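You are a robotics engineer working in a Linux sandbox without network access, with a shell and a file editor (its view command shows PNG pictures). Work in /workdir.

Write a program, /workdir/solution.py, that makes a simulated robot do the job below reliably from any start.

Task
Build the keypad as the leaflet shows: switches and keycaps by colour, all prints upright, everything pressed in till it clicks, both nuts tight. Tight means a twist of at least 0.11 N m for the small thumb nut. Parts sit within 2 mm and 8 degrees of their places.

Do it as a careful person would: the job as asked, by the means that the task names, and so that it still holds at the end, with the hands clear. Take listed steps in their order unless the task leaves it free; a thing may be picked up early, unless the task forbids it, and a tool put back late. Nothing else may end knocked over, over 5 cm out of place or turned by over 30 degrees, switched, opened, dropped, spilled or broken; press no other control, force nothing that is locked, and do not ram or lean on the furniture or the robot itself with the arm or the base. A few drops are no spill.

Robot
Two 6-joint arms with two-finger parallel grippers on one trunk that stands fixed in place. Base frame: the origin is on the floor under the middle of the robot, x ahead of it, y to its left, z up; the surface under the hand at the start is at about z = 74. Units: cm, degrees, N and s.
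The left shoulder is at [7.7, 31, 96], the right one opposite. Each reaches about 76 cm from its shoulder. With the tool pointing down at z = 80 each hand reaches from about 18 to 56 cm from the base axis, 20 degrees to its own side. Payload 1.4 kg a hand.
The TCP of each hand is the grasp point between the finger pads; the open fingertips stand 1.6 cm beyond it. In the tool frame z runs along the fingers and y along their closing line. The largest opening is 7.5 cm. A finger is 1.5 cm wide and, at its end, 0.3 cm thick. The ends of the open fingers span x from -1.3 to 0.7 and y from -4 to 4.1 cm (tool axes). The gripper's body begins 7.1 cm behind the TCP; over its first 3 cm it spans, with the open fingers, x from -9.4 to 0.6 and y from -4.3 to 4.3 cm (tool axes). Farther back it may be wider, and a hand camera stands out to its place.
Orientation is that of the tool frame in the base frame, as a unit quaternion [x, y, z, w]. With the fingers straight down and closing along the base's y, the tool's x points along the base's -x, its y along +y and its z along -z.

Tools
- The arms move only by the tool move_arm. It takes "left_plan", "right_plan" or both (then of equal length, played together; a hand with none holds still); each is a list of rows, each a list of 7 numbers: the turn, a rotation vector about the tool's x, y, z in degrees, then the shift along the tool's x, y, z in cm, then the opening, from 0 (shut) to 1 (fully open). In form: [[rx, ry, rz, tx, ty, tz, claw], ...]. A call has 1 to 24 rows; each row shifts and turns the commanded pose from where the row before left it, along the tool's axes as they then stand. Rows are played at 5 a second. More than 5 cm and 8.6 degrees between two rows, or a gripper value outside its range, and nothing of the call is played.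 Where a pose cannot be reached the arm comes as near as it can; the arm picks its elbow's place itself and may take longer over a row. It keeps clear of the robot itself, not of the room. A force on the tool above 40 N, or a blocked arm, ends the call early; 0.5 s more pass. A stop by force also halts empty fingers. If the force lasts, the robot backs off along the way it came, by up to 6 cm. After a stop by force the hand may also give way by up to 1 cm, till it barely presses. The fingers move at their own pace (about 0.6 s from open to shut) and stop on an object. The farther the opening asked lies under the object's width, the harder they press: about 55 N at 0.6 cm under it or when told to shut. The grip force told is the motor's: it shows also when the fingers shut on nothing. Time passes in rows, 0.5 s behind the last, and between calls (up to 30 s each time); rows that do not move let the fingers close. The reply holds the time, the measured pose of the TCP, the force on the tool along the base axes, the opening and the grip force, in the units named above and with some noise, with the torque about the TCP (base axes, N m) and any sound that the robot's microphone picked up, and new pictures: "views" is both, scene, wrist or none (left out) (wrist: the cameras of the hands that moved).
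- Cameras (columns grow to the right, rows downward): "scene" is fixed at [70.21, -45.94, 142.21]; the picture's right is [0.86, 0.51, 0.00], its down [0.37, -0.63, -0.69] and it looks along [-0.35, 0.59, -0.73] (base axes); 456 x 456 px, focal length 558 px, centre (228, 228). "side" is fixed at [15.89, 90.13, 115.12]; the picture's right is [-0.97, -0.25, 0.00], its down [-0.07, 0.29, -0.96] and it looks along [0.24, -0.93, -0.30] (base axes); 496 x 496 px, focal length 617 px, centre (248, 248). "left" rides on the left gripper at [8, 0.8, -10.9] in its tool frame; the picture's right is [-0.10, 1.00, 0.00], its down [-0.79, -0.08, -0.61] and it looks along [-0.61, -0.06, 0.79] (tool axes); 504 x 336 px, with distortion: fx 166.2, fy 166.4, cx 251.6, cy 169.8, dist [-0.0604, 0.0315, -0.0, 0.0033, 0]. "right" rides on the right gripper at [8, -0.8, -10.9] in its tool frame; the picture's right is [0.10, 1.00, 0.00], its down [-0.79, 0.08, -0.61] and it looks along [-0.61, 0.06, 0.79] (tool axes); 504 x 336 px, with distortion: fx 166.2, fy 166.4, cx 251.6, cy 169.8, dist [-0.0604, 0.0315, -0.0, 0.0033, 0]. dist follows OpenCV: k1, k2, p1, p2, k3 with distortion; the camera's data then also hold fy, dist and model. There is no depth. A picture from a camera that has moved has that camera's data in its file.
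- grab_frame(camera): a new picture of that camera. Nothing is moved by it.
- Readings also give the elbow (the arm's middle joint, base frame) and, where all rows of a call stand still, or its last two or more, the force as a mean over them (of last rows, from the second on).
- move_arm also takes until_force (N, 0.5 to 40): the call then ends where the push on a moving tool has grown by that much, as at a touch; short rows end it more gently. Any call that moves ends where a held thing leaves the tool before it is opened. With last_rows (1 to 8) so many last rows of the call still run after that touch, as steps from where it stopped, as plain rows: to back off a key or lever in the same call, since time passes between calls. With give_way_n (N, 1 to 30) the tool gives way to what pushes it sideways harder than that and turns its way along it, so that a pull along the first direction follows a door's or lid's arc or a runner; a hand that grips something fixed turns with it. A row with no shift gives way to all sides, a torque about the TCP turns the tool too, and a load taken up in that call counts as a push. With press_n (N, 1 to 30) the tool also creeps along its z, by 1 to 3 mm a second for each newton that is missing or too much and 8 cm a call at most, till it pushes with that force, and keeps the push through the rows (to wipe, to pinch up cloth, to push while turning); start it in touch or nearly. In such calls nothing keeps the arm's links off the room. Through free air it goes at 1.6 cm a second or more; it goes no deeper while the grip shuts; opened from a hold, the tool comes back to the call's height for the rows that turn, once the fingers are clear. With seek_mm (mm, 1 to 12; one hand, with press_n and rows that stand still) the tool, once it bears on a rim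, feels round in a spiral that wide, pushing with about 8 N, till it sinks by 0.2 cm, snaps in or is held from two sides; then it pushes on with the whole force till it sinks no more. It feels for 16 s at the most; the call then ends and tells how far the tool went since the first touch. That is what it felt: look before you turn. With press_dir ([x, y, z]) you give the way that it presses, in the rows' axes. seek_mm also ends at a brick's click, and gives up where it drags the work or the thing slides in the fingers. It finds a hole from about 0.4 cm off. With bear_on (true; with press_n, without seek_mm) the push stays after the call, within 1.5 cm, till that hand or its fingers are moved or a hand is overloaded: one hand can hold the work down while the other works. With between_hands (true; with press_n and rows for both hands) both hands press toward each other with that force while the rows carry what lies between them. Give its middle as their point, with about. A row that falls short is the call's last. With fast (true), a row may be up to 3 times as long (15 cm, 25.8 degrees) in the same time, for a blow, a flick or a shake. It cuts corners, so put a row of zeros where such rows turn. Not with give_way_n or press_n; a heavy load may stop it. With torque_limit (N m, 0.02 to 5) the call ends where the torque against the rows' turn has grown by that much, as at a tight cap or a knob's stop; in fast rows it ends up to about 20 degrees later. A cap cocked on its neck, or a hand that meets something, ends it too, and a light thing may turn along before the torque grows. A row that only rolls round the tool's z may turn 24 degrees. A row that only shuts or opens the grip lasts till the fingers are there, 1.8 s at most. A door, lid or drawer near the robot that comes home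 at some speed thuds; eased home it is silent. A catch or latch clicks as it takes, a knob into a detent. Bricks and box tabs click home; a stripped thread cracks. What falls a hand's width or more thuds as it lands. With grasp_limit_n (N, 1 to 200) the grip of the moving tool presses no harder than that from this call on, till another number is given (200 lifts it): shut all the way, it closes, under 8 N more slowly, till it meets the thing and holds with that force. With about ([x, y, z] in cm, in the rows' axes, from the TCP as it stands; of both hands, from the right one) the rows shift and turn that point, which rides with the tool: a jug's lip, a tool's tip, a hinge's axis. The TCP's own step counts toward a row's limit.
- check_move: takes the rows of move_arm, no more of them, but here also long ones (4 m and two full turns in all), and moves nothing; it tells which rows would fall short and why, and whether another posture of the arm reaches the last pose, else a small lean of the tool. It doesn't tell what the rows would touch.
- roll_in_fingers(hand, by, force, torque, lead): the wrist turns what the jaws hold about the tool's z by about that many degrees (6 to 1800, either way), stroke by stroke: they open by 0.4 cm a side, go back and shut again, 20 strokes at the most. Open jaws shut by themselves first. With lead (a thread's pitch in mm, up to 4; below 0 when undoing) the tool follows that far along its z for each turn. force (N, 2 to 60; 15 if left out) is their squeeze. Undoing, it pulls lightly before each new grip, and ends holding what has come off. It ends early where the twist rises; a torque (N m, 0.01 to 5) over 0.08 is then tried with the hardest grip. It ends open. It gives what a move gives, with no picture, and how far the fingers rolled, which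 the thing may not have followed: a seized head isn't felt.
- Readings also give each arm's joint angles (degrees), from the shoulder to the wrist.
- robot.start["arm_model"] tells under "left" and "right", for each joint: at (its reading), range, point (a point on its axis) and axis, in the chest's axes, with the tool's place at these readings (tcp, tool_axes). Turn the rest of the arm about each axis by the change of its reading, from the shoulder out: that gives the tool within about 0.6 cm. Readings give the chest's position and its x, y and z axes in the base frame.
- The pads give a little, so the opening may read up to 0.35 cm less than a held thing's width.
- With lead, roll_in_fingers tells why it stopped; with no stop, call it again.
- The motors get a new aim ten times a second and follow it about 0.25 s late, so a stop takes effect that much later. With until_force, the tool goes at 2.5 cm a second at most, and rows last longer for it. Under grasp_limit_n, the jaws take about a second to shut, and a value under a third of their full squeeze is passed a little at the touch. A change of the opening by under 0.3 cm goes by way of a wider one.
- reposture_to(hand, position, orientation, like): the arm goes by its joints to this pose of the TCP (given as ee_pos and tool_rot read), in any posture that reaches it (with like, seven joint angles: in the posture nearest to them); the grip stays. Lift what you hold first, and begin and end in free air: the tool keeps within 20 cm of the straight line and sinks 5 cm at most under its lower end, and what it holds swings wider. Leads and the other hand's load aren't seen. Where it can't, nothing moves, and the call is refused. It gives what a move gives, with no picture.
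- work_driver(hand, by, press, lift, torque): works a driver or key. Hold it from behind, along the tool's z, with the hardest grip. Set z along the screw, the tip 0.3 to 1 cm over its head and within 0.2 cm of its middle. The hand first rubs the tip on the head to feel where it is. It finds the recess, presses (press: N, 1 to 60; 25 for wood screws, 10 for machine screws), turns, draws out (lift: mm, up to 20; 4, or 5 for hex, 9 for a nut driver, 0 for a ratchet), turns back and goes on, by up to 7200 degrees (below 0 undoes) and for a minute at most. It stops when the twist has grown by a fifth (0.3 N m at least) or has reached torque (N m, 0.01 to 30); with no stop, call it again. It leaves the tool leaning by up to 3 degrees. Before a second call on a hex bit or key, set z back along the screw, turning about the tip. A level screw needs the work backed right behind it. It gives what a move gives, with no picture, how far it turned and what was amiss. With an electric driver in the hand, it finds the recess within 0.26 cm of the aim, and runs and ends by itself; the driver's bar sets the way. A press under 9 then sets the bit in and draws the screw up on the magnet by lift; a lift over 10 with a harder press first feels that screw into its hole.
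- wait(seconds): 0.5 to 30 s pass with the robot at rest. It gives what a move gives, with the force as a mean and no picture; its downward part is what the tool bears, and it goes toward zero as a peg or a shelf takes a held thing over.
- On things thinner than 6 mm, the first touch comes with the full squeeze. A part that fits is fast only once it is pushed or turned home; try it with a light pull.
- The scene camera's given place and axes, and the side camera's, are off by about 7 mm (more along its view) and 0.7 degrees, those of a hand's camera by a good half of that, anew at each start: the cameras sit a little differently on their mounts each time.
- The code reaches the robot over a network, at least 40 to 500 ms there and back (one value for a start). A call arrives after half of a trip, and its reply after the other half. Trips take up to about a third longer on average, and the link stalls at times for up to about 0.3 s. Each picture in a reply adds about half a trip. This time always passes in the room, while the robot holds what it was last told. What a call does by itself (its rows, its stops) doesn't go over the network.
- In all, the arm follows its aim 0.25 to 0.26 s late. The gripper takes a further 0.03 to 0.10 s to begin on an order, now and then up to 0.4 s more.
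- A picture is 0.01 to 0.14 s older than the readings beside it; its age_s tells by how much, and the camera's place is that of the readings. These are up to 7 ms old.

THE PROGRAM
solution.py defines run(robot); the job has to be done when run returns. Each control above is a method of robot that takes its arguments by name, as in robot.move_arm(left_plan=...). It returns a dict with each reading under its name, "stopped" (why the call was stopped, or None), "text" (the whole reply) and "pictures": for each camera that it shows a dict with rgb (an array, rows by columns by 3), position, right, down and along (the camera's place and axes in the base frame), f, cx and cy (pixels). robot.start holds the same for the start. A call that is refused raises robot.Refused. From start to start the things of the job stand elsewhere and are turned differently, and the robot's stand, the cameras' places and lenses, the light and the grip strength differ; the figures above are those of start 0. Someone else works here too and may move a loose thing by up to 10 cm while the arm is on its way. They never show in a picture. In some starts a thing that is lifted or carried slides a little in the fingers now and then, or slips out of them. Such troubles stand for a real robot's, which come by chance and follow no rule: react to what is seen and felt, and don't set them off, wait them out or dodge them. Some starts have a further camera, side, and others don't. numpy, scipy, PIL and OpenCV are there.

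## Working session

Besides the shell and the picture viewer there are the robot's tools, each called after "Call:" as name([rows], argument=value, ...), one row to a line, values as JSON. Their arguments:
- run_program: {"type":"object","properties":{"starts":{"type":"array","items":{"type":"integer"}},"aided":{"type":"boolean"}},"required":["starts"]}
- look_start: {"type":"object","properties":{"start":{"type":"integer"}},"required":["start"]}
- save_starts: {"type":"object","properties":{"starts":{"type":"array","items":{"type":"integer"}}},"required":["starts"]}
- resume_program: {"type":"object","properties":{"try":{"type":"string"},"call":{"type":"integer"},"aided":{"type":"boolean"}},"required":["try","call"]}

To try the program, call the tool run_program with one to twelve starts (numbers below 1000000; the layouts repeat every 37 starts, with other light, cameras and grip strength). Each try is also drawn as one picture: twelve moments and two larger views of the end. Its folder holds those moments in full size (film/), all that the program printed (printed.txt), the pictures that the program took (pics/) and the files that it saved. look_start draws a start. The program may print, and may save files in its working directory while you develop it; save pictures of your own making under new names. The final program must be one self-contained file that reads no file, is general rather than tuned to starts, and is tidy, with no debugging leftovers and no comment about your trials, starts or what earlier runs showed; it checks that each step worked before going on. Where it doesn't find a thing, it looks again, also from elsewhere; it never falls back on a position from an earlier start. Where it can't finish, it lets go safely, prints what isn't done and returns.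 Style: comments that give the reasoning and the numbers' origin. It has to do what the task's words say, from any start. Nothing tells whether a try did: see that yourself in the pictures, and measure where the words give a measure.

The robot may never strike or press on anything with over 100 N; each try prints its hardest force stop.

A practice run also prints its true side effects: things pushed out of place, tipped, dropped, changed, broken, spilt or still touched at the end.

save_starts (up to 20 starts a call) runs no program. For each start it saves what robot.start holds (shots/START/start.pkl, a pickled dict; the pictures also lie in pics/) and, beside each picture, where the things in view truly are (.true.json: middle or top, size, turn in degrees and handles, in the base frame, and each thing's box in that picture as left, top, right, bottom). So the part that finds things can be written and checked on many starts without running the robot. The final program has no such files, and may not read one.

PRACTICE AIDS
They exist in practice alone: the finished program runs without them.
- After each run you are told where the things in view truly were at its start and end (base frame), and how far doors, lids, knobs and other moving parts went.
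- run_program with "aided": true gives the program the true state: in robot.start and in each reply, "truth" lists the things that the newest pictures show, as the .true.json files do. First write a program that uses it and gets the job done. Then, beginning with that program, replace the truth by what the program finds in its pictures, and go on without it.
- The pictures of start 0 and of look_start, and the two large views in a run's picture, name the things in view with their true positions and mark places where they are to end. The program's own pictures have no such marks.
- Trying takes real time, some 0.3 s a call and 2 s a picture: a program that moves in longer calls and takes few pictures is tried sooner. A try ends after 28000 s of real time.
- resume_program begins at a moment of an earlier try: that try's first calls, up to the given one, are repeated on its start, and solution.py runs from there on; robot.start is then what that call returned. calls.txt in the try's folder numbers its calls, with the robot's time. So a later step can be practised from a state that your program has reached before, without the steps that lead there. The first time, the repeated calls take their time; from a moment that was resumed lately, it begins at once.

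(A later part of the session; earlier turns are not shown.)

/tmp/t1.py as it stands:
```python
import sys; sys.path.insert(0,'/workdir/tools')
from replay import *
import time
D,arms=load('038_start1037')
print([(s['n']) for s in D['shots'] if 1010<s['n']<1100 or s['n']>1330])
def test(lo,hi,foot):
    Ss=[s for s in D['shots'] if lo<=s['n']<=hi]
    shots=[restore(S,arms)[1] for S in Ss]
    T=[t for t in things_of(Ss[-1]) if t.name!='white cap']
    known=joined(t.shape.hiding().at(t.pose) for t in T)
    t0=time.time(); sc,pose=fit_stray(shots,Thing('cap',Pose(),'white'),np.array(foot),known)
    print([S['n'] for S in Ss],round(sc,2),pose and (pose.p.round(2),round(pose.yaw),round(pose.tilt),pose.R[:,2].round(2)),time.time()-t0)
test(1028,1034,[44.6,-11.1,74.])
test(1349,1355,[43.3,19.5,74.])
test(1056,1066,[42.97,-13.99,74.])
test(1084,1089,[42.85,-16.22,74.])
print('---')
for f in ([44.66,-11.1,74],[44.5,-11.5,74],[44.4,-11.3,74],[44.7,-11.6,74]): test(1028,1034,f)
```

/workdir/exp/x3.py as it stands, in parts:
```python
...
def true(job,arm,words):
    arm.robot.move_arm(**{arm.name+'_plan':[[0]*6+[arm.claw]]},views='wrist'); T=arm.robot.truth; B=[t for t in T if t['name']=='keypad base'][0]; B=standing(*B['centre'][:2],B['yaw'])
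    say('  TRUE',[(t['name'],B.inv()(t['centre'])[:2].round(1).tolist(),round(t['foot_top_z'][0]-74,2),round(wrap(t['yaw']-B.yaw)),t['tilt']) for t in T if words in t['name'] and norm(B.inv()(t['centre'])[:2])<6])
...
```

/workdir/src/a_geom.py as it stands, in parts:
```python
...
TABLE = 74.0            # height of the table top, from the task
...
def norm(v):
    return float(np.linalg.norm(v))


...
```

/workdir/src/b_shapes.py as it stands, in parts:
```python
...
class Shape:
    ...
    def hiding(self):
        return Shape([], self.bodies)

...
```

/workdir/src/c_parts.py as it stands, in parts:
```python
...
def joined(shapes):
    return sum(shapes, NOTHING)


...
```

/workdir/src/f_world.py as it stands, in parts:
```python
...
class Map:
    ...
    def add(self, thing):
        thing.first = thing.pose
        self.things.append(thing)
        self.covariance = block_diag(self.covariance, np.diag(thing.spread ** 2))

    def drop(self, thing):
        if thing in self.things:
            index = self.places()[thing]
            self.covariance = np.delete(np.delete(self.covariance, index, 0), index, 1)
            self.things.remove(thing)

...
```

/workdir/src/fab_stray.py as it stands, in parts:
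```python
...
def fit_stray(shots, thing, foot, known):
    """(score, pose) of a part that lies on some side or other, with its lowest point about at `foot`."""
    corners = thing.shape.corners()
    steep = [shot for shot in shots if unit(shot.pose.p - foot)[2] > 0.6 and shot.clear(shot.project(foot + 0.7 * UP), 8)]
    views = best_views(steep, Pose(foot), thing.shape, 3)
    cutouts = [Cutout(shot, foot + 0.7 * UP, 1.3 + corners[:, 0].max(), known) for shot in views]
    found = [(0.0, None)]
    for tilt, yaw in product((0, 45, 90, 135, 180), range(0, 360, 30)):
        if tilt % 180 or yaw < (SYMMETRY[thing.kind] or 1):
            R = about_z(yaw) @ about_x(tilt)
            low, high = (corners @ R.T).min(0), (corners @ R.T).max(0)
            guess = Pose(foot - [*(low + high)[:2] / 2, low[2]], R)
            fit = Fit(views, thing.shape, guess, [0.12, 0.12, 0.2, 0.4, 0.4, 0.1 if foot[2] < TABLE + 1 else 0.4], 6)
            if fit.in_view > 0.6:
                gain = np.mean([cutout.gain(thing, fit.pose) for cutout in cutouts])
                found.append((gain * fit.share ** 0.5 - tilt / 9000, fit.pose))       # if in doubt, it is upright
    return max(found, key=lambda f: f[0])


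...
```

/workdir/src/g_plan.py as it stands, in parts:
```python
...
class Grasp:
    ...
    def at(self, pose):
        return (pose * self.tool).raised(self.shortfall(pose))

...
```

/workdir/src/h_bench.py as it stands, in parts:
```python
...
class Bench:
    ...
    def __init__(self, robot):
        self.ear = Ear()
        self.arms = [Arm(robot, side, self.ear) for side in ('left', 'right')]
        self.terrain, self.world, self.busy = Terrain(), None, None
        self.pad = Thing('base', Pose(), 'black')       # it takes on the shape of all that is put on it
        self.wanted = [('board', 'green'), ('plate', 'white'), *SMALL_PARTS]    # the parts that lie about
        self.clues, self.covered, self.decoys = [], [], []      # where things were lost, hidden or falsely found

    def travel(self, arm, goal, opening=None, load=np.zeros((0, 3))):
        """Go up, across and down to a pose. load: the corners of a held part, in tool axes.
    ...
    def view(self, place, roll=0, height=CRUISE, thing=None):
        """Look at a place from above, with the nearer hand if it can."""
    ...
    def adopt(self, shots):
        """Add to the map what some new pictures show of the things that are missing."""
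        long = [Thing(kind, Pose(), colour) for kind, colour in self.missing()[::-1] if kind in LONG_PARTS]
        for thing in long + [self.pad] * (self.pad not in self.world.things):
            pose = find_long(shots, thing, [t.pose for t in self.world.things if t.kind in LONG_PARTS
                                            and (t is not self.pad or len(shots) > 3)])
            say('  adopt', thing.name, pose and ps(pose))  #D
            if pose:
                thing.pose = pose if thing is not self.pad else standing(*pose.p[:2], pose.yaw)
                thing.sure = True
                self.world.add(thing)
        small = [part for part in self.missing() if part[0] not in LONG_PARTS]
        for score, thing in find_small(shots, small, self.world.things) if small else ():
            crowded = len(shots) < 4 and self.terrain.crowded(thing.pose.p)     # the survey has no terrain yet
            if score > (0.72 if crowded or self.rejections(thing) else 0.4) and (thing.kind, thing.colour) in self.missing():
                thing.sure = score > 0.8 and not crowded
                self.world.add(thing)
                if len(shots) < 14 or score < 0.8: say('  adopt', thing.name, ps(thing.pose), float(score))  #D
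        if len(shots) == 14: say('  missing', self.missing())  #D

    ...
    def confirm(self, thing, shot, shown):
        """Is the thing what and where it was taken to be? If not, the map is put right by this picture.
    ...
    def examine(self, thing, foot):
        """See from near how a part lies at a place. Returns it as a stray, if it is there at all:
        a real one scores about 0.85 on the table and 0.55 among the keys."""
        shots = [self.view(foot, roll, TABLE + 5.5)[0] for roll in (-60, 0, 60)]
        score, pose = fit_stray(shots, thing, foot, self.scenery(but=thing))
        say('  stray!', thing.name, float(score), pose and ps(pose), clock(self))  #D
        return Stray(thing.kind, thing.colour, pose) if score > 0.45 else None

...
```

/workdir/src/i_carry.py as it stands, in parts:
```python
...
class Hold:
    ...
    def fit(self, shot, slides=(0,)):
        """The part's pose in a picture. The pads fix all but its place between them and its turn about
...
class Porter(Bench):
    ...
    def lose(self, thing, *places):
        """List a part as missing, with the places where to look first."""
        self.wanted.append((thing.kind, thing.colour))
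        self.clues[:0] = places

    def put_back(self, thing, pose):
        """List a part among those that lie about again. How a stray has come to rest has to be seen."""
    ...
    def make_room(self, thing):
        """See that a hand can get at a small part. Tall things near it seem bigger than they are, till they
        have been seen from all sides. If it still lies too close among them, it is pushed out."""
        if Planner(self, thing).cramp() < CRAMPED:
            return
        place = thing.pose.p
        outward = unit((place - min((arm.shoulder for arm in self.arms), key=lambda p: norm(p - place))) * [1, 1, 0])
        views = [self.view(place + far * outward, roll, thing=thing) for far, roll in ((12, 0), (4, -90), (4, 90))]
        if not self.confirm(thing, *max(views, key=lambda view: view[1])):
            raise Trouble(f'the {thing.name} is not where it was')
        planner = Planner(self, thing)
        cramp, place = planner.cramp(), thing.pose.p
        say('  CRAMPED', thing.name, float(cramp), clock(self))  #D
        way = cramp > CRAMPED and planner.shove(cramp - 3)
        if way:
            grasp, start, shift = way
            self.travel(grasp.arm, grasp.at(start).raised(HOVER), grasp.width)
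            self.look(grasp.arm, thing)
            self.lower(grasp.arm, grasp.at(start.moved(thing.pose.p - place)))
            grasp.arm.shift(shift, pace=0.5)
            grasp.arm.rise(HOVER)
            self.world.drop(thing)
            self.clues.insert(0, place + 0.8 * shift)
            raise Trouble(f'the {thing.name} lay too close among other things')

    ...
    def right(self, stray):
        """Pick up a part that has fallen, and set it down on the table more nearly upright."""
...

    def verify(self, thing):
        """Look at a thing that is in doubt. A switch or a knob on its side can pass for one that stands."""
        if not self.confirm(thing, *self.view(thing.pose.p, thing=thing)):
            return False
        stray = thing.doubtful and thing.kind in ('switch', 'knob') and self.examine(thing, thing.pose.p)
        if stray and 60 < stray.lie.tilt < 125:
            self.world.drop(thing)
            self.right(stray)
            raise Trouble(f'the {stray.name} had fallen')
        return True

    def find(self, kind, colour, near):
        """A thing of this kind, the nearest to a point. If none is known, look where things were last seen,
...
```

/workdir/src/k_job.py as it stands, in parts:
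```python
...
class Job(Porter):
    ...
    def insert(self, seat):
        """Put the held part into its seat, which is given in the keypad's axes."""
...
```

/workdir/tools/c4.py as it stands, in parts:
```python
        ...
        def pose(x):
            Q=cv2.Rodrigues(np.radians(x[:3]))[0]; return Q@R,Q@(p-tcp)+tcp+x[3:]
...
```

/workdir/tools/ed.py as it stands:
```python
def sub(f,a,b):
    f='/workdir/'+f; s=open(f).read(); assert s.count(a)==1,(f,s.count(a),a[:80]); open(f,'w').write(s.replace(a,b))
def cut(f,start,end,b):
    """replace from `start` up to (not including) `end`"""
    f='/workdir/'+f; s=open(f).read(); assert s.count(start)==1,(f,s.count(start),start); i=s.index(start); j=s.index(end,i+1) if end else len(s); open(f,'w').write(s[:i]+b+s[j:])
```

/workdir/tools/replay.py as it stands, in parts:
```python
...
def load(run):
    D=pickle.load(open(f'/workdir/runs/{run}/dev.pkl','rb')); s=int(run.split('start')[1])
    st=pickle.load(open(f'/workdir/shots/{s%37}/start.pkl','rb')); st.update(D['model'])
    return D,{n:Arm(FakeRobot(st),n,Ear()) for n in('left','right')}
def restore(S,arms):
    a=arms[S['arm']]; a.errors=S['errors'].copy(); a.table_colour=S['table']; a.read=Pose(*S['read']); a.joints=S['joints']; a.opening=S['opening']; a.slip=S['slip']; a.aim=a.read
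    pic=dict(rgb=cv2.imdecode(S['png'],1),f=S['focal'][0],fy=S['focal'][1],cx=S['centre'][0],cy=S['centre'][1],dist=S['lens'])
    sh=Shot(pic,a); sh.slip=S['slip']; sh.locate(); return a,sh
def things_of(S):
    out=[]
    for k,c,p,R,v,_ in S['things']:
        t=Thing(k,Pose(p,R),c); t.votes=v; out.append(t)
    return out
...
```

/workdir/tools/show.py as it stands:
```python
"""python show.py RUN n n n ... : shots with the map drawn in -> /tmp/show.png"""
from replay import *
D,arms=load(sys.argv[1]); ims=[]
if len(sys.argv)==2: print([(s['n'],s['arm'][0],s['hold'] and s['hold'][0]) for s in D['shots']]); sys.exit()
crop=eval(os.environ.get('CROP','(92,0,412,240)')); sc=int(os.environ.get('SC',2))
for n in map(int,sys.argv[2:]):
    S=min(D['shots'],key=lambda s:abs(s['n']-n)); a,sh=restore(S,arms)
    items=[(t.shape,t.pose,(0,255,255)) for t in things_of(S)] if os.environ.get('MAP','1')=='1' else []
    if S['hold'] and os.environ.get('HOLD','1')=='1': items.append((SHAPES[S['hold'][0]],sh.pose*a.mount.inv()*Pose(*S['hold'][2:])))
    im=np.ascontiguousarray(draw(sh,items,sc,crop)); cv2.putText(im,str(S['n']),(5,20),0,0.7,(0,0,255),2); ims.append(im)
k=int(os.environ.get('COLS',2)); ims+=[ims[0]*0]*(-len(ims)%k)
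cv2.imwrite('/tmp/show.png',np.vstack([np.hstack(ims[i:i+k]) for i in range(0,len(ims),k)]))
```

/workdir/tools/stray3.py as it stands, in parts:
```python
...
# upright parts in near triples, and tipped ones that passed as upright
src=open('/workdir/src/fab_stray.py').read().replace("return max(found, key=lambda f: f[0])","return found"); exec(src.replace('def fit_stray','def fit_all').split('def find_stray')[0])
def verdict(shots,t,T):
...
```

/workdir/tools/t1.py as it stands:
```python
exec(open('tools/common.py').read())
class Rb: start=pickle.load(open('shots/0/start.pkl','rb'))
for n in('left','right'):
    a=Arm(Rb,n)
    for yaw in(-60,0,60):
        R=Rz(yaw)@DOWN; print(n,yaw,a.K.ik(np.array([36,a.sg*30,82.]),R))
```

View /tmp/show.png

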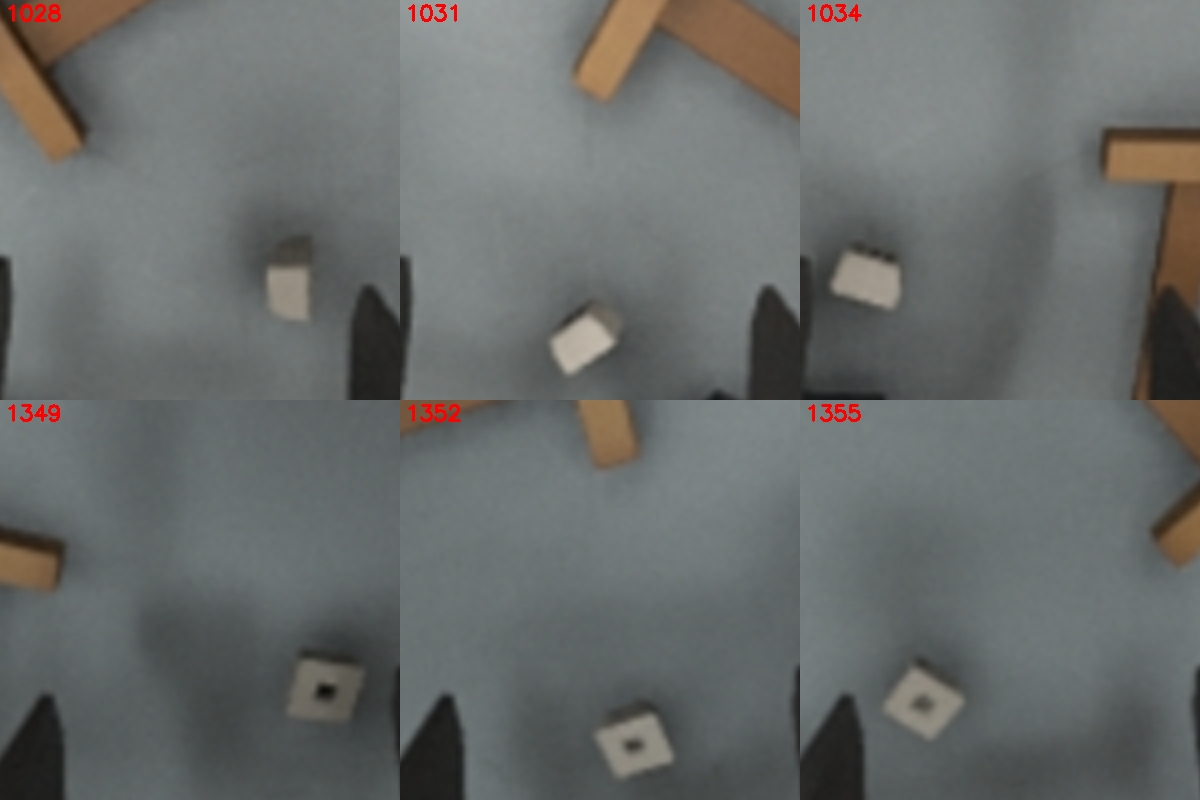

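```bash
cd /workdir; cat > /tmp/e2.py <<'EOF'
import sys; sys.path.insert(0,'tools')
from ed import *
sub('src/fab_stray.py',"""    found = [(0.0, None)]
    for tilt, yaw in product((0, 45, 90, 135, 180), range(0, 360, 30)):
""","""    found, on_table = [(0.0, None)], foot[2] < TABLE + 1
    for tilt, yaw in product((0, 45, 90, 135, 180), range(0, 360, 30)):
""")
sub('src/fab_stray.py',"""0.1 if foot[2] < TABLE + 1 else 0.4], 6)
            if fit.in_view > 0.6:
""","""0.1 if on_table else 0.4], 6)
            teeters = on_table and thing.kind == 'cap' and 25 < fit.pose.tilt % 100 < 55     # it rests on a face
            if fit.in_view > 0.6 and not teeters:
""")
EOF
sed -i 's/25 < fit.pose.tilt % 100 < 55/abs(abs(fit.pose.tilt - 92) - 42) < 20/' /tmp/e2.py; python /tmp/e2.py; cd tools; python /tmp/t1.py | tail -9
```

```text
[1028, 1031, 1034] 0.54 (array([ 44.69, -10.94,  75.01]), -20, 112, array([-0.3 , -0.88, -0.37])) 0.2545607089996338
[1349, 1352, 1355] 0.47 (array([43.13, 19.48, 75.15]), 1, 174, array([ 0.1 ,  0.03, -0.99])) 0.27335548400878906
[1057, 1060, 1066] 0.79 (array([ 42.65, -14.18,  75.2 ]), 178, 165, array([ 0.08,  0.25, -0.96])) 0.26662158966064453
[1084, 1089] 0.5 (array([ 42.83, -16.49,  75.16]), 27, 158, array([ 0.13,  0.34, -0.93])) 0.20195770263671875
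---
[1028, 1031, 1034] 0.54 (array([ 44.63, -10.94,  75.02]), -17, 112, array([-0.28, -0.89, -0.37])) 0.25012946128845215
[1028, 1031, 1034] 0.52 (array([ 44.69, -10.94,  75.01]), -20, 112, array([-0.3 , -0.88, -0.37])) 0.260486364364624
[1028, 1031, 1034] 0.53 (array([ 44.62, -10.94,  75.03]), -17, 112, array([-0.29, -0.88, -0.37])) 0.26227474212646484
[1028, 1031, 1034] 0.52 (array([ 44.69, -10.94,  75.01]), -20, 112, array([-0.3 , -0.88, -0.37])) 0.2543008327484131
```

```bash
cd /workdir/tools; cat > /tmp/t2.py <<'EOF'
import sys; sys.path.insert(0,'/workdir/tools')
from replay import *
D,arms=load('038_start1037')
for S in D['shots']:
    if S['n'] in (1028,1031,1034):
        a,sh=restore(S,arms); print(S['n'], sh.pose.p-[44.6,-11.3,74])
EOF
python /tmp/t2.py; cd ..; grep -n "" runs/038_start1037/calls.txt | sed -n 1040,1056p | cut -c1-200; python - <<'EOF'
import re
t=open('/workdir/runs/038_start1037/texts.txt').read()
i=t.find('1047');print(len(t)); 
for m in re.finditer(r'(?m)^.{0,6}\b(104[6-9]|105[0-4])\b.*$',t): print(m.group(0)[:330])
EOF
sed -n 1,266p src/e_arm.py | sed -n 95,266p
```

```text
1028 [-10.42   2.    17.12]
1031 [-10.36  -5.76  16.93]
1034 [-3.69 -9.8  16.94]
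1040:1040 1833.7 s move_arm
1041:1041 1834.7 s move_arm
1042:1042 1835.9 s move_arm
1043:1043 1837.0 s move_arm
1044:1044 1838.0 s move_arm
1045:1045 1839.0 s move_arm
1046:1046 1840.4 s move_arm
1047:1047 1842.1 s move_arm
1048:1048 1846.1 s move_arm
1049:1049 1847.3 s move_arm
1050:1050 1848.9 s move_arm
1051:1051 1850.6 s move_arm
1052:1052 1852.0 s move_arm
1053:1053 1853.4 s move_arm
1054:1054 1855.0 s move_arm
1055:1055 1855.3 s check_move
1056:1056 1858.8 s move_arm
5992
        self.read = Pose(reply[self.name + '_ee_pos'], Rotation.from_quat(reply[self.name + '_tool_rot']).as_matrix())
        self.joints = np.array(reply[self.name + '_joint angles'])[Chain.JOINTS]
        self.joints = self.chain.inverse(self.read, self.joints)[0]     # the pose is read more finely
        self.opening = reply[self.name + '_grip_width']
        self.force = np.array(reply[self.name + '_wrist_force'])
        self.ear.note(reply)

    @property
    def mount(self):
        return self.design.nudged(self.errors[21:])

    @property
    def tool(self):
        return self.corrected(self.read, self.joints)[0].nudged(self.slip)

    def corrected(self, read, joints):
        """The true pose for a reading, and how it is nudged by each of the errors but the camera's."""
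        told, J = self.chain.forward(joints)
        parts = np.c_[np.eye(6), np.diag((joints - self.MIDDLE) / 60), np.diag(np.degrees(J[5]) / 30)]
        true, J = self.chain.forward(joints + parts @ self.errors[:18])
        return (true * told.inv() * read).moved(self.errors[18:21]), np.c_[J @ parts, np.eye(6)[:, 3:]]

    def bearing(self, point):
        return float(np.degrees(np.arctan2(*(point - self.shoulder)[1::-1])))

    def solve(self, pose):
        """The reading and the joint angles at which the tool truly has this pose (None: out of reach)."""
        bearing = self.bearing(pose.p)
        roll = wrap(np.degrees(np.arctan2(-pose.R[0, 1], pose.R[1, 1])) - bearing)
        joints = self.MIDDLE + self.side * np.array([-bearing, 0, 0, 0, 0, np.clip(roll, -110, 110)])
        read = pose = pose.nudged(-self.slip)
        for _ in range(3):
            joints, miss = self.chain.inverse(read, joints)
            if miss > 3:
                break
            read = read * self.corrected(read, joints)[0].inv() * pose
        return (read, joints) if miss < 0.02 else (None, None)

    def leant(self, pose):
        """The pose with the fingers leaning away from the shoulder as far as it takes to reach it."""
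        outward = about_z(self.bearing(pose.p))
        for lean in range(0, 65, 8):
            leaning = Pose(pose.p, outward @ about_y(-lean) @ outward.T @ pose.R)
            if self.solve(leaning)[0]:
                return leaning
        return pose

    def rows_through(self, poses, scale=1.0):
        """Rows from the commanded pose through some others, and where they end. The robot rounds
        rows to hundredths, so each row also makes up for the rounding of the one before."""
        aim, rows = self.aim, []
        for pose in poses:
            start, step = aim, pose.minus(aim)
            n = int(max(1, np.ceil(max(norm(step[3:]) / 4.9, np.degrees(norm(step[:3])) / 8.4) / scale)))
            for k in range(1, n + 1):
                d = aim.inv() * start.nudged(step * k / n)
                row = np.round([*np.degrees(turn_vector(d.R)), *d.p, self.claw], 2)
                aim = aim * Pose(row[3:6], turn(np.radians(row[:3])))
                rows.append(row.tolist())
        return rows, aim

    def follow(self, poses, rest=0, **options):
        """Command a row of poses (as they are to be read), then stand still for some rows.
        Tells whether all was played; if not, the robot has set the commanded pose anew."""
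        rows, self.aim = self.rows_through(poses, 3 if options.get('fast') else 1)
        rows += [[0] * 6 + [self.claw]] * rest
        for k in range(0, len(rows), 24):
            self.note(self.robot.move_arm(**{self.name + '_plan': rows[k:k + 24]}, views='none', **options))
            if self.reply['stopped'] or 'out of reach' in self.reply['text']:
                self.aim, self.astray = self.read, True
                return False
        return True

    def play(self, path, rest=0, **options):
        """Command a row of joint angles."""
        return self.follow([self.chain.forward(joints)[0] for joints in path], rest, **options)

    @property
    def command(self):
        return self.chain.inverse(self.aim, self.joints)[0]

    def glide(self, joints, rows, rest=0, **options):
        return self.play(np.linspace(self.command, joints, rows + 1)[1:], rest, **options)

    def lead(self, joints, force):
        """How far the command has to lead each joint for the tool to push with a force (a vector)."""
        return np.degrees(force @ np.degrees(self.chain.forward(joints)[1][3:]) / 100 / self.STIFFNESS)

    def reach(self, pose):
        """The joint angles for a true pose."""
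        joints = self.solve(pose)[1]
        if joints is None:
            raise Trouble(f'the {self.name} hand cannot reach {pose.p.round(1)}')
        return joints

    def allows(self, *poses):
        """Would the robot let the arm go through these poses? It keeps clear of its own body."""
        stations = [self.command, *map(self.reach, poses)]
        path = [joints for a, b in zip(stations, stations[1:]) for joints in np.linspace(a, b, 5)[1:]]
        rows = self.rows_through([self.chain.forward(joints)[0] for joints in path], 20)[0]
        reply = self.robot.check_move(**{self.name + '_plan': rows})
        self.ear.note(reply)
        return 'fall short' not in reply['text']

    def rebase(self):
        """Rows are steps from the commanded pose, which no reading tells. A move by the joints sets it."""
        if self.astray:
            with suppress(self.robot.Refused):
                self.note(self.robot.reposture_to(hand=self.name, position=self.aim.p.tolist(),
                                                  orientation=Rotation.from_matrix(self.aim.R).as_quat().tolist(),
                                                  like=self.reply[self.name + '_joint angles']))
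                self.astray = False

    def move(self, pose, pace=4.5):
        """Go straight to a near pose, `pace` cm a row at most."""
        return self.follow(between(self.aim, self.chain.forward(self.reach(pose))[0], pace))

    def shift(self, step, pace=4.5):
        """Nudge the commanded pose by a shift, or by a turn and a shift (room axes)."""
        return self.follow(between(self.aim, self.aim.nudged(np.r_[np.zeros(6 - len(step)), step]), pace))

    def press(self, height, force):
        """Go straight down to a height, and push with a force if something holds the tool there."""
        joints = self.reach(Pose([*self.tool.p[:2], height], self.tool.R))
        self.glide(joints + self.lead(joints, -force * UP), 3, 1)

    def correction(self, miss):
        """The joints' turns that take out a sideways miss. The elbow and the shoulder, which have the most
        friction, are left alone; the shoulder makes up the height as it comes down."""
        weight, turns = np.array([4, 4, 8, 1, 1, 1]), np.zeros(6)
        J = self.chain.forward(self.joints)[1][:, [0, 1, 3, 4, 5]] * weight[:, None]
        turns[[0, 3, 4, 5]] = np.linalg.lstsq(J, miss * weight, rcond=None)[0][[0, 2, 3, 4]]
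        return turns

    def push(self, force):
        """Push with a force (a vector) where the tool is."""
        self.glide(self.joints + self.lead(self.joints, force), 3)

    def rise(self, height):
        """Go straight up from where the tool is. The shoulder's friction is taken up first, as the other
        joints would run ahead of it and draw the fingers inward by 0.4 cm."""
        start, slack = self.tool, -0.9 * np.eye(6)[1]
        self.play([self.reach(self.leant(start.raised(z))) + slack for z in np.linspace(0, height, 4)])

    def grip(self, opening, **options):
        self.claw = min(1.0, opening / FULL_OPENING)
        self.follow([], 2, **options)

    def shoot(self):
        self.note(self.robot.move_arm(**{self.name + '_plan': [[0] * 6 + [self.claw]]}, views='wrist'))
        return Shot(self.reply['pictures'][self.name], self)

    def find_mount(self, shots):
        """Fit the open fingers' outline: that tells how the camera truly sits on the tool.
        In the mean of several pictures the fingers stay sharp and the background evens out."""
        shot = copy.copy(shots[0])
        shot.rgb = np.mean([s.rgb for s in shots], 0)
        ends = np.array([(a, b) for side in (-1, 1) for outline in [finger(FINGER, shot.opening, side)[::-side]]
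                         for a, b in zip(outline, outline[1:])])
        edges = np.array([s[:6] for a, b in ends for s in edge_samples(a, b, UP, UP, False)])[::2]
        nudge, prior = np.zeros(6), np.diag(MOUNT_SPREAD ** -2)
        for reach in (10, 7, 5, 4, 3, 2, 2, 1.5, 1.5):
            def seen(step, points=edges[:, :3]):
                return shot.pixels(self.design.nudged(nudge + step).inv()(points))
            pixels = seen(0)
            normals = unit((seen(0, edges[:, :3] + 0.01 * edges[:, 3:]) - pixels)[:, ::-1] * [1, -1])
            offset, strength = shot.edges_near(pixels, normals, reach, rising=True)
            J = np.stack([np.sum((seen(1e-4 * e) - pixels) * normals, 1) * 1e4 for e in np.eye(6)], 1)
            weight = (strength > 20) / (1 + (offset / (0.3 * reach)) ** 2) / Fit.EDGE_SD ** 2
            info = (J.T * weight) @ J + prior
            nudge = nudge + np.linalg.solve(info, (J.T * weight) @ offset - prior @ nudge)
        self.errors[21:], self.mount_covariance = nudge, np.linalg.inv(info)
```

```bash
cd /workdir; cat > /tmp/e3.py <<'EOF'
import sys; sys.path.insert(0,'tools')
from ed import *
sub('src/fab_stray.py',"""            teeters = on_table and thing.kind == 'cap' and abs(abs(fit.pose.tilt - 92) - 42) < 20     # it rests on a face
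            if fit.in_view > 0.6 and not teeters:
""","""            on_edge = 30 < fit.pose.tilt < 70 or 115 < fit.pose.tilt < 150      # a cap on the table rests on a face
            if fit.in_view > 0.6 and not (on_edge and on_table and thing.kind == 'cap'):
""")
sub('src/h_bench.py',"""were lost, hidden or falsely found
""","""were lost, hidden or falsely found
        self.dropped = set()            # the names of the parts that may have tumbled
""")
sub('src/h_bench.py',"thing.sure = score > 0.8 and not crowded\n","thing.sure = score > 0.8 and not crowded and thing.name not in self.dropped\n")
sub('src/i_carry.py',"""        self.wanted.append((thing.kind, thing.colour))
        self.clues[:0] = places
""","""        self.wanted.append((thing.kind, thing.colour))
        self.dropped.add(thing.name)
        self.clues[:0] = places
""")
cut('src/i_carry.py',"    def verify(self, thing):","            self.world.drop(thing)\n            self.right(stray)",'''    def verify(self, thing):
        """Look at a thing that is in doubt. A switch or a knob on its side can pass for one that stands,
        and so can a cap on its back, whose socket is much like a print."""
        if not self.confirm(thing, *self.view(thing.pose.p, thing=thing)):
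            return False
        cap = thing.kind == 'cap'
        suspect = thing.name in self.dropped if cap else thing.doubtful and thing.kind in ('switch', 'knob')
        stray = suspect and self.examine(thing, thing.pose.p)
        if stray and stray.lie.tilt > 60 and (cap or stray.lie.tilt < 125):
''')
EOF
python /tmp/e3.py; cat > /tmp/t3.py <<'EOF'
import sys; sys.path.insert(0,'/workdir/tools')
from replay import *
import collections
res=collections.Counter(); t0=time.time()
for run in ['038_start1038','038_start1040','038_start1041','038_start1044','038_start1045','038_start1047']:
    D,arms=load(run); done=set()
    for S in D['shots'][14:]:
        if S['hold']: continue
        rp=np.array(S['read'][0])
        if rp[2]>80: continue
        T=things_of(S)
        for t in T:
            if t.kind=='cap' and norm(t.pose.p[:2]-rp[:2])<2 and t.name not in done:
                done.add(t.name); sh=restore(S,arms)[1]
                known=joined(o.shape.hiding().at(o.pose) for o in T if o is not t)
                sc,pose=fit_stray([sh],t,t.pose.p,known)
                res[(t.colour, None if pose is None or sc<0.45 else pose.tilt>60)]+=1
                if pose is not None and pose.tilt>60: print(run,S['n'],t.name,round(sc,2),round(pose.tilt))
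print(sorted(res.items(),key=str),time.time()-t0)
EOF
cd tools; timeout 100 python /tmp/t3.py; cd ..; for r in runs/03[0-8]_start*; do echo -n "$r "; grep -o "t [0-9]* real [0-9]*" $r/log.txt | tail -1; done 2>/dev/null | awk '{printf "%s %s %s %.2f\n",$1,$3,$5,$5/($3+0.1)}' | tail -52 | column -c 200
```

```text
038_start1040 744 orange cap 0.89 95
038_start1045 743 blue cap 0.79 178
038_start1047 872 white cap 0.42 94
[(('blue', False), 3), (('blue', None), 1), (('blue', True), 1), (('green', False), 4), (('orange', False), 5), (('orange', True), 1), (('red', False), 4), (('white', False), 3), (('white', None), 2), (('yellow', False), 3), (('yellow', None), 1)] 4.079998254776001
bash: column: command not found
```

```bash
cd /workdir; cat src/a_geom.py | head -40; sed -n 1,94p src/e_arm.py; cat exp/dev.py | head -70
```

```text
import copy
import re
from collections import namedtuple
from contextlib import contextmanager, suppress
from itertools import groupby, product

import cv2
import numpy as np
from scipy import fft, ndimage
from scipy.linalg import block_diag
from scipy.spatial.transform import Rotation

TABLE = 74.0            # height of the table top, from the task
UP = np.array([0.0, 0.0, 1.0])


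class Trouble(Exception):
    """A step did not work out, but may be tried again."""


class Failure(Exception):
    """The job cannot be finished."""


# ---------------------------------------------------------------- poses

def turn(vector):
    """Rotation matrix of a rotation vector (radians)."""
    return cv2.Rodrigues(np.asarray(vector, float))[0]


def turn_vector(R):
    return Rotation.from_matrix(R).as_rotvec()


def about_x(degrees):
    return turn([np.radians(degrees), 0, 0])


def about_y(degrees):


# ---------------------------------------------------------------- the arms

DOWN = np.diag([-1.0, 1.0, -1.0])       # fingers straight down, closing along y
FULL_OPENING = 7.5
# Where the hand cameras ride on the tool by design (place in cm, turn in degrees).
MOUNTS = {'left': ((8.01, 0.775, -10.835), (-28.47, -31.36, 91.76)),
          'right': ((8.01, -0.777, -10.84), (-30.59, -27.71, 81.10))}
MOUNT_SPREAD = np.r_[np.full(3, 0.005), np.full(3, 0.3)]
# The robot keeps a ball round each gripper and one round its camera (middle in tool axes, radius)
# off the front top edge (x, z) of its own body. Fitted to the answers of check_move.
BALLS = [((-4.3, 0, -5.8), 9.7), ((8.3, 0, -12.1), 4.9)]
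BODY = np.array([13.9, 83.0])
# The body as the hand cameras see it: a slab that overhangs the table's near edge.
SLAB_FRONT = 17.3
SLAB = box(0, 0, 81.5, 85.2, 2 * SLAB_FRONT, 100, 'none')


def body_room(read):
    return min(norm(np.maximum(read(middle)[::2] - BODY, 0)) - radius for middle, radius in BALLS)


class Ear:
    """Counts the catches by their sound: one snaps as it takes, and pops as it lets go again."""

    def __init__(self):
        self.snaps = self.pops = 0

    def note(self, reply):
        sounds = ' '.join(re.findall('heard:.*', reply['text']))
        self.snaps += sounds.count('snap')
        self.pops += sounds.count('pop')


class Chain:
    """The six joints of an arm, from the robot's own model."""

    JOINTS = [0, 1, 3, 4, 5, 6]         # the model's third joint is a dummy

    def __init__(self, model, chest):
        self.zero = np.array(model['at'])[self.JOINTS]
        self.low, self.high = np.array(model['range'])[self.JOINTS].T
        self.points = chest(np.array(model['point'])[self.JOINTS])
        self.axes = unit(np.array(model['axis'])[self.JOINTS]) @ chest.R.T
        self.tool = chest * Pose(model['tcp'], Rotation.from_matrix(np.array(model['tool_axes']).T).as_matrix())

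    def forward(self, joints):
        """The tool's pose, and how it is nudged by one degree of each joint."""
        R, p, axes, points = np.eye(3), np.zeros(3), [], []
        for axis, point, angle in zip(self.axes, self.points, np.radians(joints - self.zero)):
            axes.append(R @ axis)
            points.append(R @ point + p)
            R = R @ turn(axis * angle)
            p = points[-1] - R @ point
        tool = Pose(p, R) * self.tool
        return tool, np.radians(np.c_[axes, np.cross(axes, tool.p - points)].T)

    def inverse(self, pose, joints):
        """Joint angles for a pose, by damped least squares, and by how much they miss it (cm)."""
        weight = np.array([20, 20, 20, 1, 1, 1])
        for _ in range(30):
            tool, J = self.forward(joints)
            miss, J = pose.minus(tool) * weight, J * weight[:, None]
            if norm(miss) < 0.002:
                break
            step = np.linalg.solve(J.T @ J + 3e-4 * np.eye(6), J.T @ miss)
            joints = np.clip(joints + step * min(1, 25 / abs(step).max()), self.low, self.high)
        return joints, norm(miss)


class Arm:
    """One arm. Its methods speak of the tool's true pose; `errors` links that to the readings.

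    errors: per joint an offset, a part that grows with the angle and a part that grows with
    the weight's lever (degrees); then a shift of the shoulder and a nudge of the camera."""

    SPREAD = np.r_[np.full(6, 3.0), np.full(12, 1.0), np.full(3, 0.3)]
    STIFFNESS = np.array([80, 80, 80, 10, 10, 10.0])       # N m per radian, from the force readings
    MIDDLE = np.array([0, 35, 85, 55, 90, 0.0])      # a usual working posture

    def __init__(self, robot, name, ear):
        start = robot.start
        self.robot, self.name, self.side = robot, name, 1 if name == 'left' else -1
        self.chain = Chain(start['arm_model'][name], Pose(start['chest position'], np.array(start['chest axes']).T))
        self.shoulder = self.chain.points[0]
        self.design = Pose(MOUNTS[name][0], turn(np.radians(MOUNTS[name][1])))
        self.errors, self.ear = np.zeros(27), ear
        self.note(start)
        self.aim, self.claw, self.astray = self.read, min(1.0, self.opening / FULL_OPENING), True
        self.slip = np.zeros(6)         # what the errors left unexplained in the newest picture

    def note(self, reply):
        self.reply = reply
LIMIT=4200
class TimeUp(BaseException): pass
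def note(arm,tag):
    if heard(arm): say('     ..',tag,heard(arm))
class Counted:
    def __init__(s,r): s.r=r; s.n=0; s.start=r.start; s.Refused=r.Refused; s.truth=r.start.get('truth'); s.time=0
    def __getattr__(s,k):
        f=getattr(s.r,k)
        def g(**kw):
            if time.time()-T0>LIMIT: raise TimeUp()
            rep=f(**kw); s.n+=1; s.time=rep.get('time_s',s.time)
            if rep.get('truth'): s.truth=rep['truth']
            x=[l for l in rep['text'].split('\n') if not l.startswith(('left_','right_','time','chest','truth','stops so'))and l and l not in('taken','every row is in reach') and 'joints allow' not in l]
            if x: open('texts.txt','a').write(f"{s.n} {s.time} {k} {x}"[:600]+'\n')
            if rep.get('stopped') or k!='check_move' and 'out of reach' in rep['text']: say('  !!',s.n,x)
            return rep
        return g
SHOTS=[]; TAPS=[]; T0=time.time(); START=int(os.getcwd().split('start')[-1]) if 'start' in os.getcwd() else 0
def clock(job): r=job.arms[0].robot; return f'[n {r.n} t {r.time:.0f} real {time.time()-T0:.0f} cpu {time.process_time():.0f} loose {job.loose}]'
def heard(arm): return ' '.join(l for l in arm.reply['text'].split('\n') if 'heard' in l)
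def P2(P): return (P.p.copy(),P.R.copy())
def keep(job,shot,fits):
    a=shot.arm; h=getattr(job,'hold',None)
    SHOTS.append(dict(n=a.robot.n,arm=a.name,png=cv2.imencode('.png',shot.rgb.astype(np.uint8))[1],pose=P2(shot.pose),mount=P2(a.mount),read=P2(shot.read),joints=shot.joints,slip=shot.slip,errors=a.errors.copy(),table=a.table_colour,
        opening=shot.opening,focal=shot.focal,centre=shot.centre,lens=shot.lens,things=[(t.kind,t.colour,*P2(t.pose),t.votes.copy(),[round(f.share,2) for s,u,f in fits if u is t and s is shot]) for t in job.world.things],
        hold=h and (h.thing.kind,h.thing.colour,*P2(h.pose)),placed=list(PLACED),truth=a.robot.truth))
    if len(SHOTS)%10==0: dump(job)
PLACED=[]
def dump(job):
    pickle.dump(dict(shots=SHOTS,taps=TAPS,bound=job.terrain.bound,model={k:job.arms[0].robot.start[k] for k in('arm_model','chest position','chest axes')}),open('dev.pkl','wb'))
def after(job,arm,thing,seat): PLACED.append((thing.kind,thing.colour,*P2(seat)))
def true_rel(job):
    T=job.arms[0].robot.truth or []; B=[t for t in T if t['name']=='keypad base']
    if B:
        B=standing(*B[0]['centre'][:2],B[0]['yaw']); say('  TRUTH',[(t['name'],B.inv()(t['centre'])[:2].round(1).tolist(),round(t['foot_top_z'][0]-74,2),round(wrap(t['yaw']-B.yaw)),t['tilt']) for t in T[1:] if np.all(abs(B.inv()(t['centre'])[:2])<[9,3])],'base',B.p[:2],round(B.yaw))
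def wrap_up(job):
    try:
        say('END',clock(job)); job.view(job.pad.pose.p,0,CRUISE,job.pad); true_rel(job)
    except BaseException: pass
    dump(job)
_install=Job.install
def install(job,kind,colour,seat):
    try: _install(job,kind,colour,seat)
    except Failure as e:
        say('GAVE UP',kind,colour,e); print('GAVE UP',kind,colour)
        if kind in LONG_PARTS: raise
        job.free_hand()
Job.install=install
```

```bash
cd /workdir; for r in runs/0[23]*_start*; do echo -n "$(basename $r) "; grep -o "t [0-9]* real [0-9]*" $r/log.txt 2>/dev/null| tail -1; echo; done 2>/dev/null | awk 'NF>2{printf "%s %s %.2f; ",$1,$3,$5/($3+0.1)}' | cut -c1-3500; echo; ls -d runs/*start21 runs/*start58 runs/*start1020 runs/*start95 2>/dev/null; ls shots/21/pics; python - <<'EOF'
import json
T=json.load(open('/workdir/shots/21/pics/000_scene.true.json'))
T=T if isinstance(T,list) else T.get('things',T)
for t in T:
    if any(k in t['name'] for k in ('board','controller','rest','stand','plate')): print({k:v for k,v in t.items() if k!='box'})
EOF
```

```text
021_start15 187 3.05; 022_start0 596 1.33; 022_start11 82 1.57; 022_start12 100 2.10; 022_start15 628 1.70; 022_start2 67 2.52; 022_start4 67 1.62; 022_start5 222 1.09; 022_start6 719 1.40; 022_start7 708 1.25; 022_start9 571 1.47; 024_start11 276 1.40; 024_start12 258 1.31; 024_start13 212 1.45; 024_start16 392 1.30; 024_start2 217 1.54; 024_start22 108 2.26; 024_start24 333 1.46; 024_start3 169 1.46; 024_start34 489 1.37; 024_start4 265 1.36; 024_start5 200 1.26; 024_start6 231 1.35; 025_start14 1269 2.13; 025_start17 1175 1.97; 025_start19 2130 2.10; 025_start22 1928 2.02; 025_start24 2433 2.36; 025_start28 1912 2.18; 025_start31 676 1.67; 025_start47 3776 2.15; 025_start53 1340 2.13; 025_start71 2156 2.13; 025_start74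 1320 2.02; 025_start81 1293 2.36; 026_start14 1270 1.77; 026_start17 1560 1.75; 026_start19 102 1.90; 026_start22 1744 1.77; 026_start24 1441 1.87; 026_start28 1074 1.67; 026_start31 1203 1.86; 026_start47 1592 1.94; 026_start53 1295 1.75; 026_start71 1196 1.86; 026_start74 1507 2.05; 026_start81 1301 1.85; 029_start28 1098 0.08; 030_start28 1107 0.09; 031_start28 1101 0.09; 032_start28 1104 0.09; 033_start19 2246 1.76; 033_start38 1944 1.55; 033_start39 1894 1.80; 033_start40 1962 1.61; 033_start41 1886 1.66; 033_start42 1766 1.69; 033_start43 1935 1.63; 033_start48 2266 1.56; 033_start49 3511 1.30; 033_start50 3547 1.48; 033_start57 1955 1.65; 033_start58 1159 1.29; 034_start81 694 1.06; 034_start82 283 1.26; 034_start83 285 1.19; 034_start84 304 1.18; 034_start88 302 1.16; 034_start89 182 1.20; 034_start90 232 1.23; 034_start91 396 1.09; 034_start92 315 1.16; 034_start97 175 1.21; 034_start98 497 1.10; 034_start99 382 1.14; 035_start1006 2943 1.63; 035_start1007 1232 1.66; 035_start1009 1765 1.66; 035_start1013 1481 1.72; 035_start1015 1392 1.72; 035_start1016 1600 1.63; 035_start1021 1327 1.64; 035_start1023 1882 1.59; 035_start1025 1424 1.74; 035_start1033 3111 1.54; 035_start1035 1438 1.65; 035_start1036 2784 1.72; 036_start108 204 1.61; 036_start25 424 1.41; 036_start27 87 2.09; 036_start28 88 1.99; 036_start29 60 3.01; 036_start30 60 2.35; 036_start31 166 1.76; 036_start32 69 3.43; 036_start33 378 1.51; 036_start34 112 2.03; 036_start35 67 2.71; 036_start71 92 2.07; 037_start1008 2020 1.55; 037_start1014 2526 1.49; 037_start1017 1652 1.51; 037_start1022 2642 1.35; 037_start1024 1490 1.54; 037_start1026 2003 1.45; 037_start1027 1613 1.59; 037_start1028 2356 1.38; 037_start1029 1977 1.58; 037_start1030 1874 1.54; 037_start1031 1557 1.64; 037_start1032 2782 1.51; 038_start1037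 2444 1.43; 038_start1038 1417 1.62; 038_start1039 1531 1.56; 038_start1040 1554 1.54; 038_start1041 1917 1.47; 038_start1042 1685 1.47; 038_start1043 2646 1.47; 038_start1044 1498 1.57; 038_start1045 1915 1.49; 038_start1046 2606 1.42; 038_start1047 1594 1.56; 038_start1048 1884 1.53; 

runs/033_start58
000_left.json
000_left.png
000_left.true.json
000_right.json
000_right.png
000_right.true.json
000_scene.json
000_scene.png
000_scene.true.json
000_side.json
000_side.png
000_side.true.json
{'name': 'keypad circuit board', 'centre': [51.0, 3.5, 76.1], 'size': [16.8, 5.6, 2.1], 'yaw': -79.0, 'tilt': 7, 'foot_top_z': [74.0, 78.2]}
{'name': 'switch plate', 'centre': [29.9, -15.4, 75.4], 'size': [16.8, 5.6, 0.5], 'yaw': -6.0, 'tilt': 1, 'foot_top_z': [75.1, 75.7]}
{'name': 'purple controller module', 'centre': [52.6, 6.0, 74.9], 'size': [3.4, 1.8, 1.6], 'yaw': -108.0, 'tilt': 6, 'foot_top_z': [74.0, 75.9]}
```

```bash
cd /workdir; sed -n 1,75p runs/033_start58/log.txt | cut -c1-190; cd tools; python show.py 033_start58 | cut -c1-700
```

```text
mount left 1.00
mount right 1.00
  adopt plate [27.69 -15.72 75.25 yaw -7.2 tilt 0.8]
  adopt board [49.40 3.01 75.00 yaw -80.9 tilt 6.7]
  adopt base [34.21 2.46 74.16 yaw -91.3 tilt 0.4]
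  adopt yellow cap [37.08 -12.88 74.00 yaw 19.3 tilt 0.0] 0.80
  missing [('display', 'navy'), ('controller', 'purple'), ('cap', 'red'), ('cap', 'white')]
PART board [49.54 2.97 75.03 yaw -80.7 tilt 7.1] votes [0.] [n 33 t 78 real 123 cpu 14 loose 0]
  plan board cost 6.79 left 0 8 (-4, 0, 0) direct
  lowered 0 [-0.19 -0.76  0.18] [ 0.22 -0.17  0.24]
  lowered 1 [ 0.09 -0.09  0.01] [ 0.08 -0.03  0.15]
  lowered 2 [-0.38 -0.27  0.01] [ 0.11 -0.04  0.2 ]
  lowered 3 [-0.5  -0.77 -0.14] [ 0.28 -0.23  0.17]
  lowered 4 [ 0.01 -0.01  0.01] [-0.02 -0.06 -0.09]
  grip 5.47 off [-0.05 -0.04  0.09] F [-1.1  0.6  0.8]
  in hand  0.90 0.90 118 [-0.1  -0.59  0.01] [ 0.02  0.   -0.01]
  pad [34.46 2.50 74.05 yaw -91.4 tilt 0.2] (0.81, 109) slip [ 0.04 -0.   -0.1 ] [ 0.03  0.04 -0.01] [n 63 t 144 real 196 cpu 19 loose 0]
  in hand  0.95 0.95 123 [-0.13  0.33  0.1 ] [ 0.03  0.   -0.03]
   ref aim [-0.35  0.01] at [-0.31 -0.03  0.05] F 5.30 
   tap aim [0. 0.] at [-0.01 -0.1   0.03] F 5.50 
   tap aim [0.   0.03] at [ 0.01  0.08 -0.18] F 2.90 
   press sunk 0.34 of 1.48 F [-1.7  0.3 12.2] 
   tap aim [-0.02  0.  ] at [ 0.03  0.02 -0.2 ] F 3.60 
   press sunk 0.33 of 1.48 F [-2.1  1.1 10.3] 
   tap aim [-0.1  0. ] at [ 0.01  0.09 -0.19] F 3.40 
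   press sunk 0.35 of 1.48 F [-1.7  0.1  9.4] 
   tap aim [-0.1  0. ] at [-0.06  0.04 -0.21] F 2.90 
   press sunk 0.36 of 1.48 F [-1.1  0.6 10.9] 
   tap aim [ 0.1  -0.05] at [ 0.03  0.08 -0.18] F 3.60 
   press sunk 0.33 of 1.48 F [-0.7  0.1 10.9] 
   tap aim [ 0.1  -0.08] at [ 0.03  0.14 -0.17] F 2.40 
   press sunk 0.38 of 1.48 F [-2.3  0.3 11.9] 
   tap aim [ 0.1  -0.08] at [-0.05  0.06 -0.2 ] F 3.60 
   press sunk 0.33 of 1.48 F [-1.6  0.6 10.8] 
   tap aim [ 0.1  -0.08] at [ 0.03 -0.08 -0.22] F 2.90 
   press sunk 0.38 of 1.48 F [-1.1  0.1 11.8] 
   tap aim [-0.12 -0.05] at [-0.08 -0.08 -0.18] F 2.90 
   press sunk 0.35 of 1.48 F [-0.4  0.5 10. ] 
   tap aim [ 0.15 -0.03] at [ 0.06 -0.06 -0.2 ] F 4.70 
   press sunk 0.38 of 1.48 F [-1.1  0.2 11.2] 
   tap aim [0.17 0.  ] at [ 0.06  0.   -0.24] F 3.30 
   press sunk 0.37 of 1.48 F [-0.7 -1.4 11.2] 
   tap aim [-0.17  0.  ] at [-0.03  0.03 -0.21] F 2.60 
   press sunk 0.38 of 1.48 F [-0.9  0.3 11.2] 
  pad [34.47 2.50 74.05 yaw -91.3 tilt 0.2] (0.74, 95) slip [-0.08  0.04 -0.13] [ 0.02  0.03 -0.02] [n 100 t 213 real 304 cpu 20 loose 0]
  in hand  0.94 0.94 122 [-0.25 -0.14  0.11] [ 0.   -0.   -0.02]
   ref aim [-0.35  0.01] at [-0.31  0.09  0.03] F 5.20 
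   tap aim [-0.17  0.  ] at [-0.25  0.13  0.04] F 5.40 
   tap aim [0.17 0.  ] at [ 0.23 -0.07  0.06] F 4.60 
   tap aim [-0.17 -0.03] at [-0.07  0.01 -0.16] F 3.20 
   press sunk 0.34 of 1.48 F [-0.8 -0.1 10.4] 
   tap aim [0.17 0.08] at [ 0.08  0.06 -0.17] F 4.00 
   press sunk 0.32 of 1.48 F [-1.1  1.4  9.1] 
   tap aim [-0.17 -0.05] at [ 0.01 -0.12 -0.15] F 2.20 
   press sunk 0.37 of 1.48 F [-0.7  0.5 10.1] 
   tap aim [-0.2  -0.03] at [-0.07 -0.06 -0.22] F 2.70 
   press sunk 0.35 of 1.48 F [-0.9  1.2 12.8] 
   tap aim [-0.2  -0.03] at [-0.08 -0.04 -0.21] F 3.10 
   press sunk 0.33 of 1.48 F [-0.2  0.6 11.5] 
   tap aim [0.2  0.08] at [-0.01  0.09 -0.21] F 2.50 
   press sunk 0.35 of 1.48 F [-1.   1.  11.9] 
   tap aim [0.2  0.08] at [ 0.05  0.05 -0.19] F 3.90 
   press sunk 0.37 of 1.48 F [-1.2  1.1 11.7] 
   tap aim [-0.2  -0.03] at [-0.07 -0.03 -0.21] F 4.10 
   press sunk 0.34 of 1.48 F [-1.4  1.3 10.4] 
   tap aim [0.2  0.08] at [ 0.14 -0.1   0.13] F 5.40 
   tap aim [-0.23 -0.03] at [-0.09 -0.   -0.22] F 3.60 
   press sunk 0.35 of 1.48 F [-0.7  0.7 10.3] 
   tap aim [0.2 0.1] at [ 0.05  0.09 -0.19] F 3.30 
   press sunk 0.34 of 1.48 F [-1.4  0.3  9.6] 
  pad [34.46 2.49 74.05 yaw -91.3 tilt 0.2] (0.7, 90) slip [-0.03  0.08 -0.04] [ 0.01 -0.01 -0.01] [n 149 t 299 real 433 cpu 20 loose 0]
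  in hand  0.95 0.95 123 [ 0.06 -1.18 -0.02] [-0.02 -0.01 -0.06]
   ref aim [-0.35  0.01] at [-0.32 -0.01  0.02] F 3.30 
   tap aim [0.2 0.1] at [ 0.38 -0.03  0.  ] F 6.00 
   tap aim [-0.23 -0.05] at [-0.11 -0.04 -0.22] F 3.90 
[(33, 'l', None), (33, 'l', None), (33, 'l', None), (33, 'l', None), (33, 'l', None), (33, 'l', None), (33, 'l', None), (33, 'r', None), (33, 'r', None), (33, 'r', None), (33, 'r', None), (33, 'r', None), (33, 'r', None), (33, 'r', None), (38, 'l', None), (61, 'l', 'board'), (63, 'l', 'board'), (100, 'l', 'board'), (149, 'l', 'board'), (206, 'l', None), (209, 'l', None), (212, 'l', None), (215, 'l', None), (218, 'l', None), (222, 'l', None), (226, 'l', None), (229, 'l', None), (232, 'l', None), (235, 'l', None), (238, 'l', None), (241, 'l', None), (244, 'l', None), (247, 'l', None), (250, 'l', None), (253, 'l', None), (256, 'l', None), (259, 'l', None), (265, 'r', None), (270, 'l', None), (2
```

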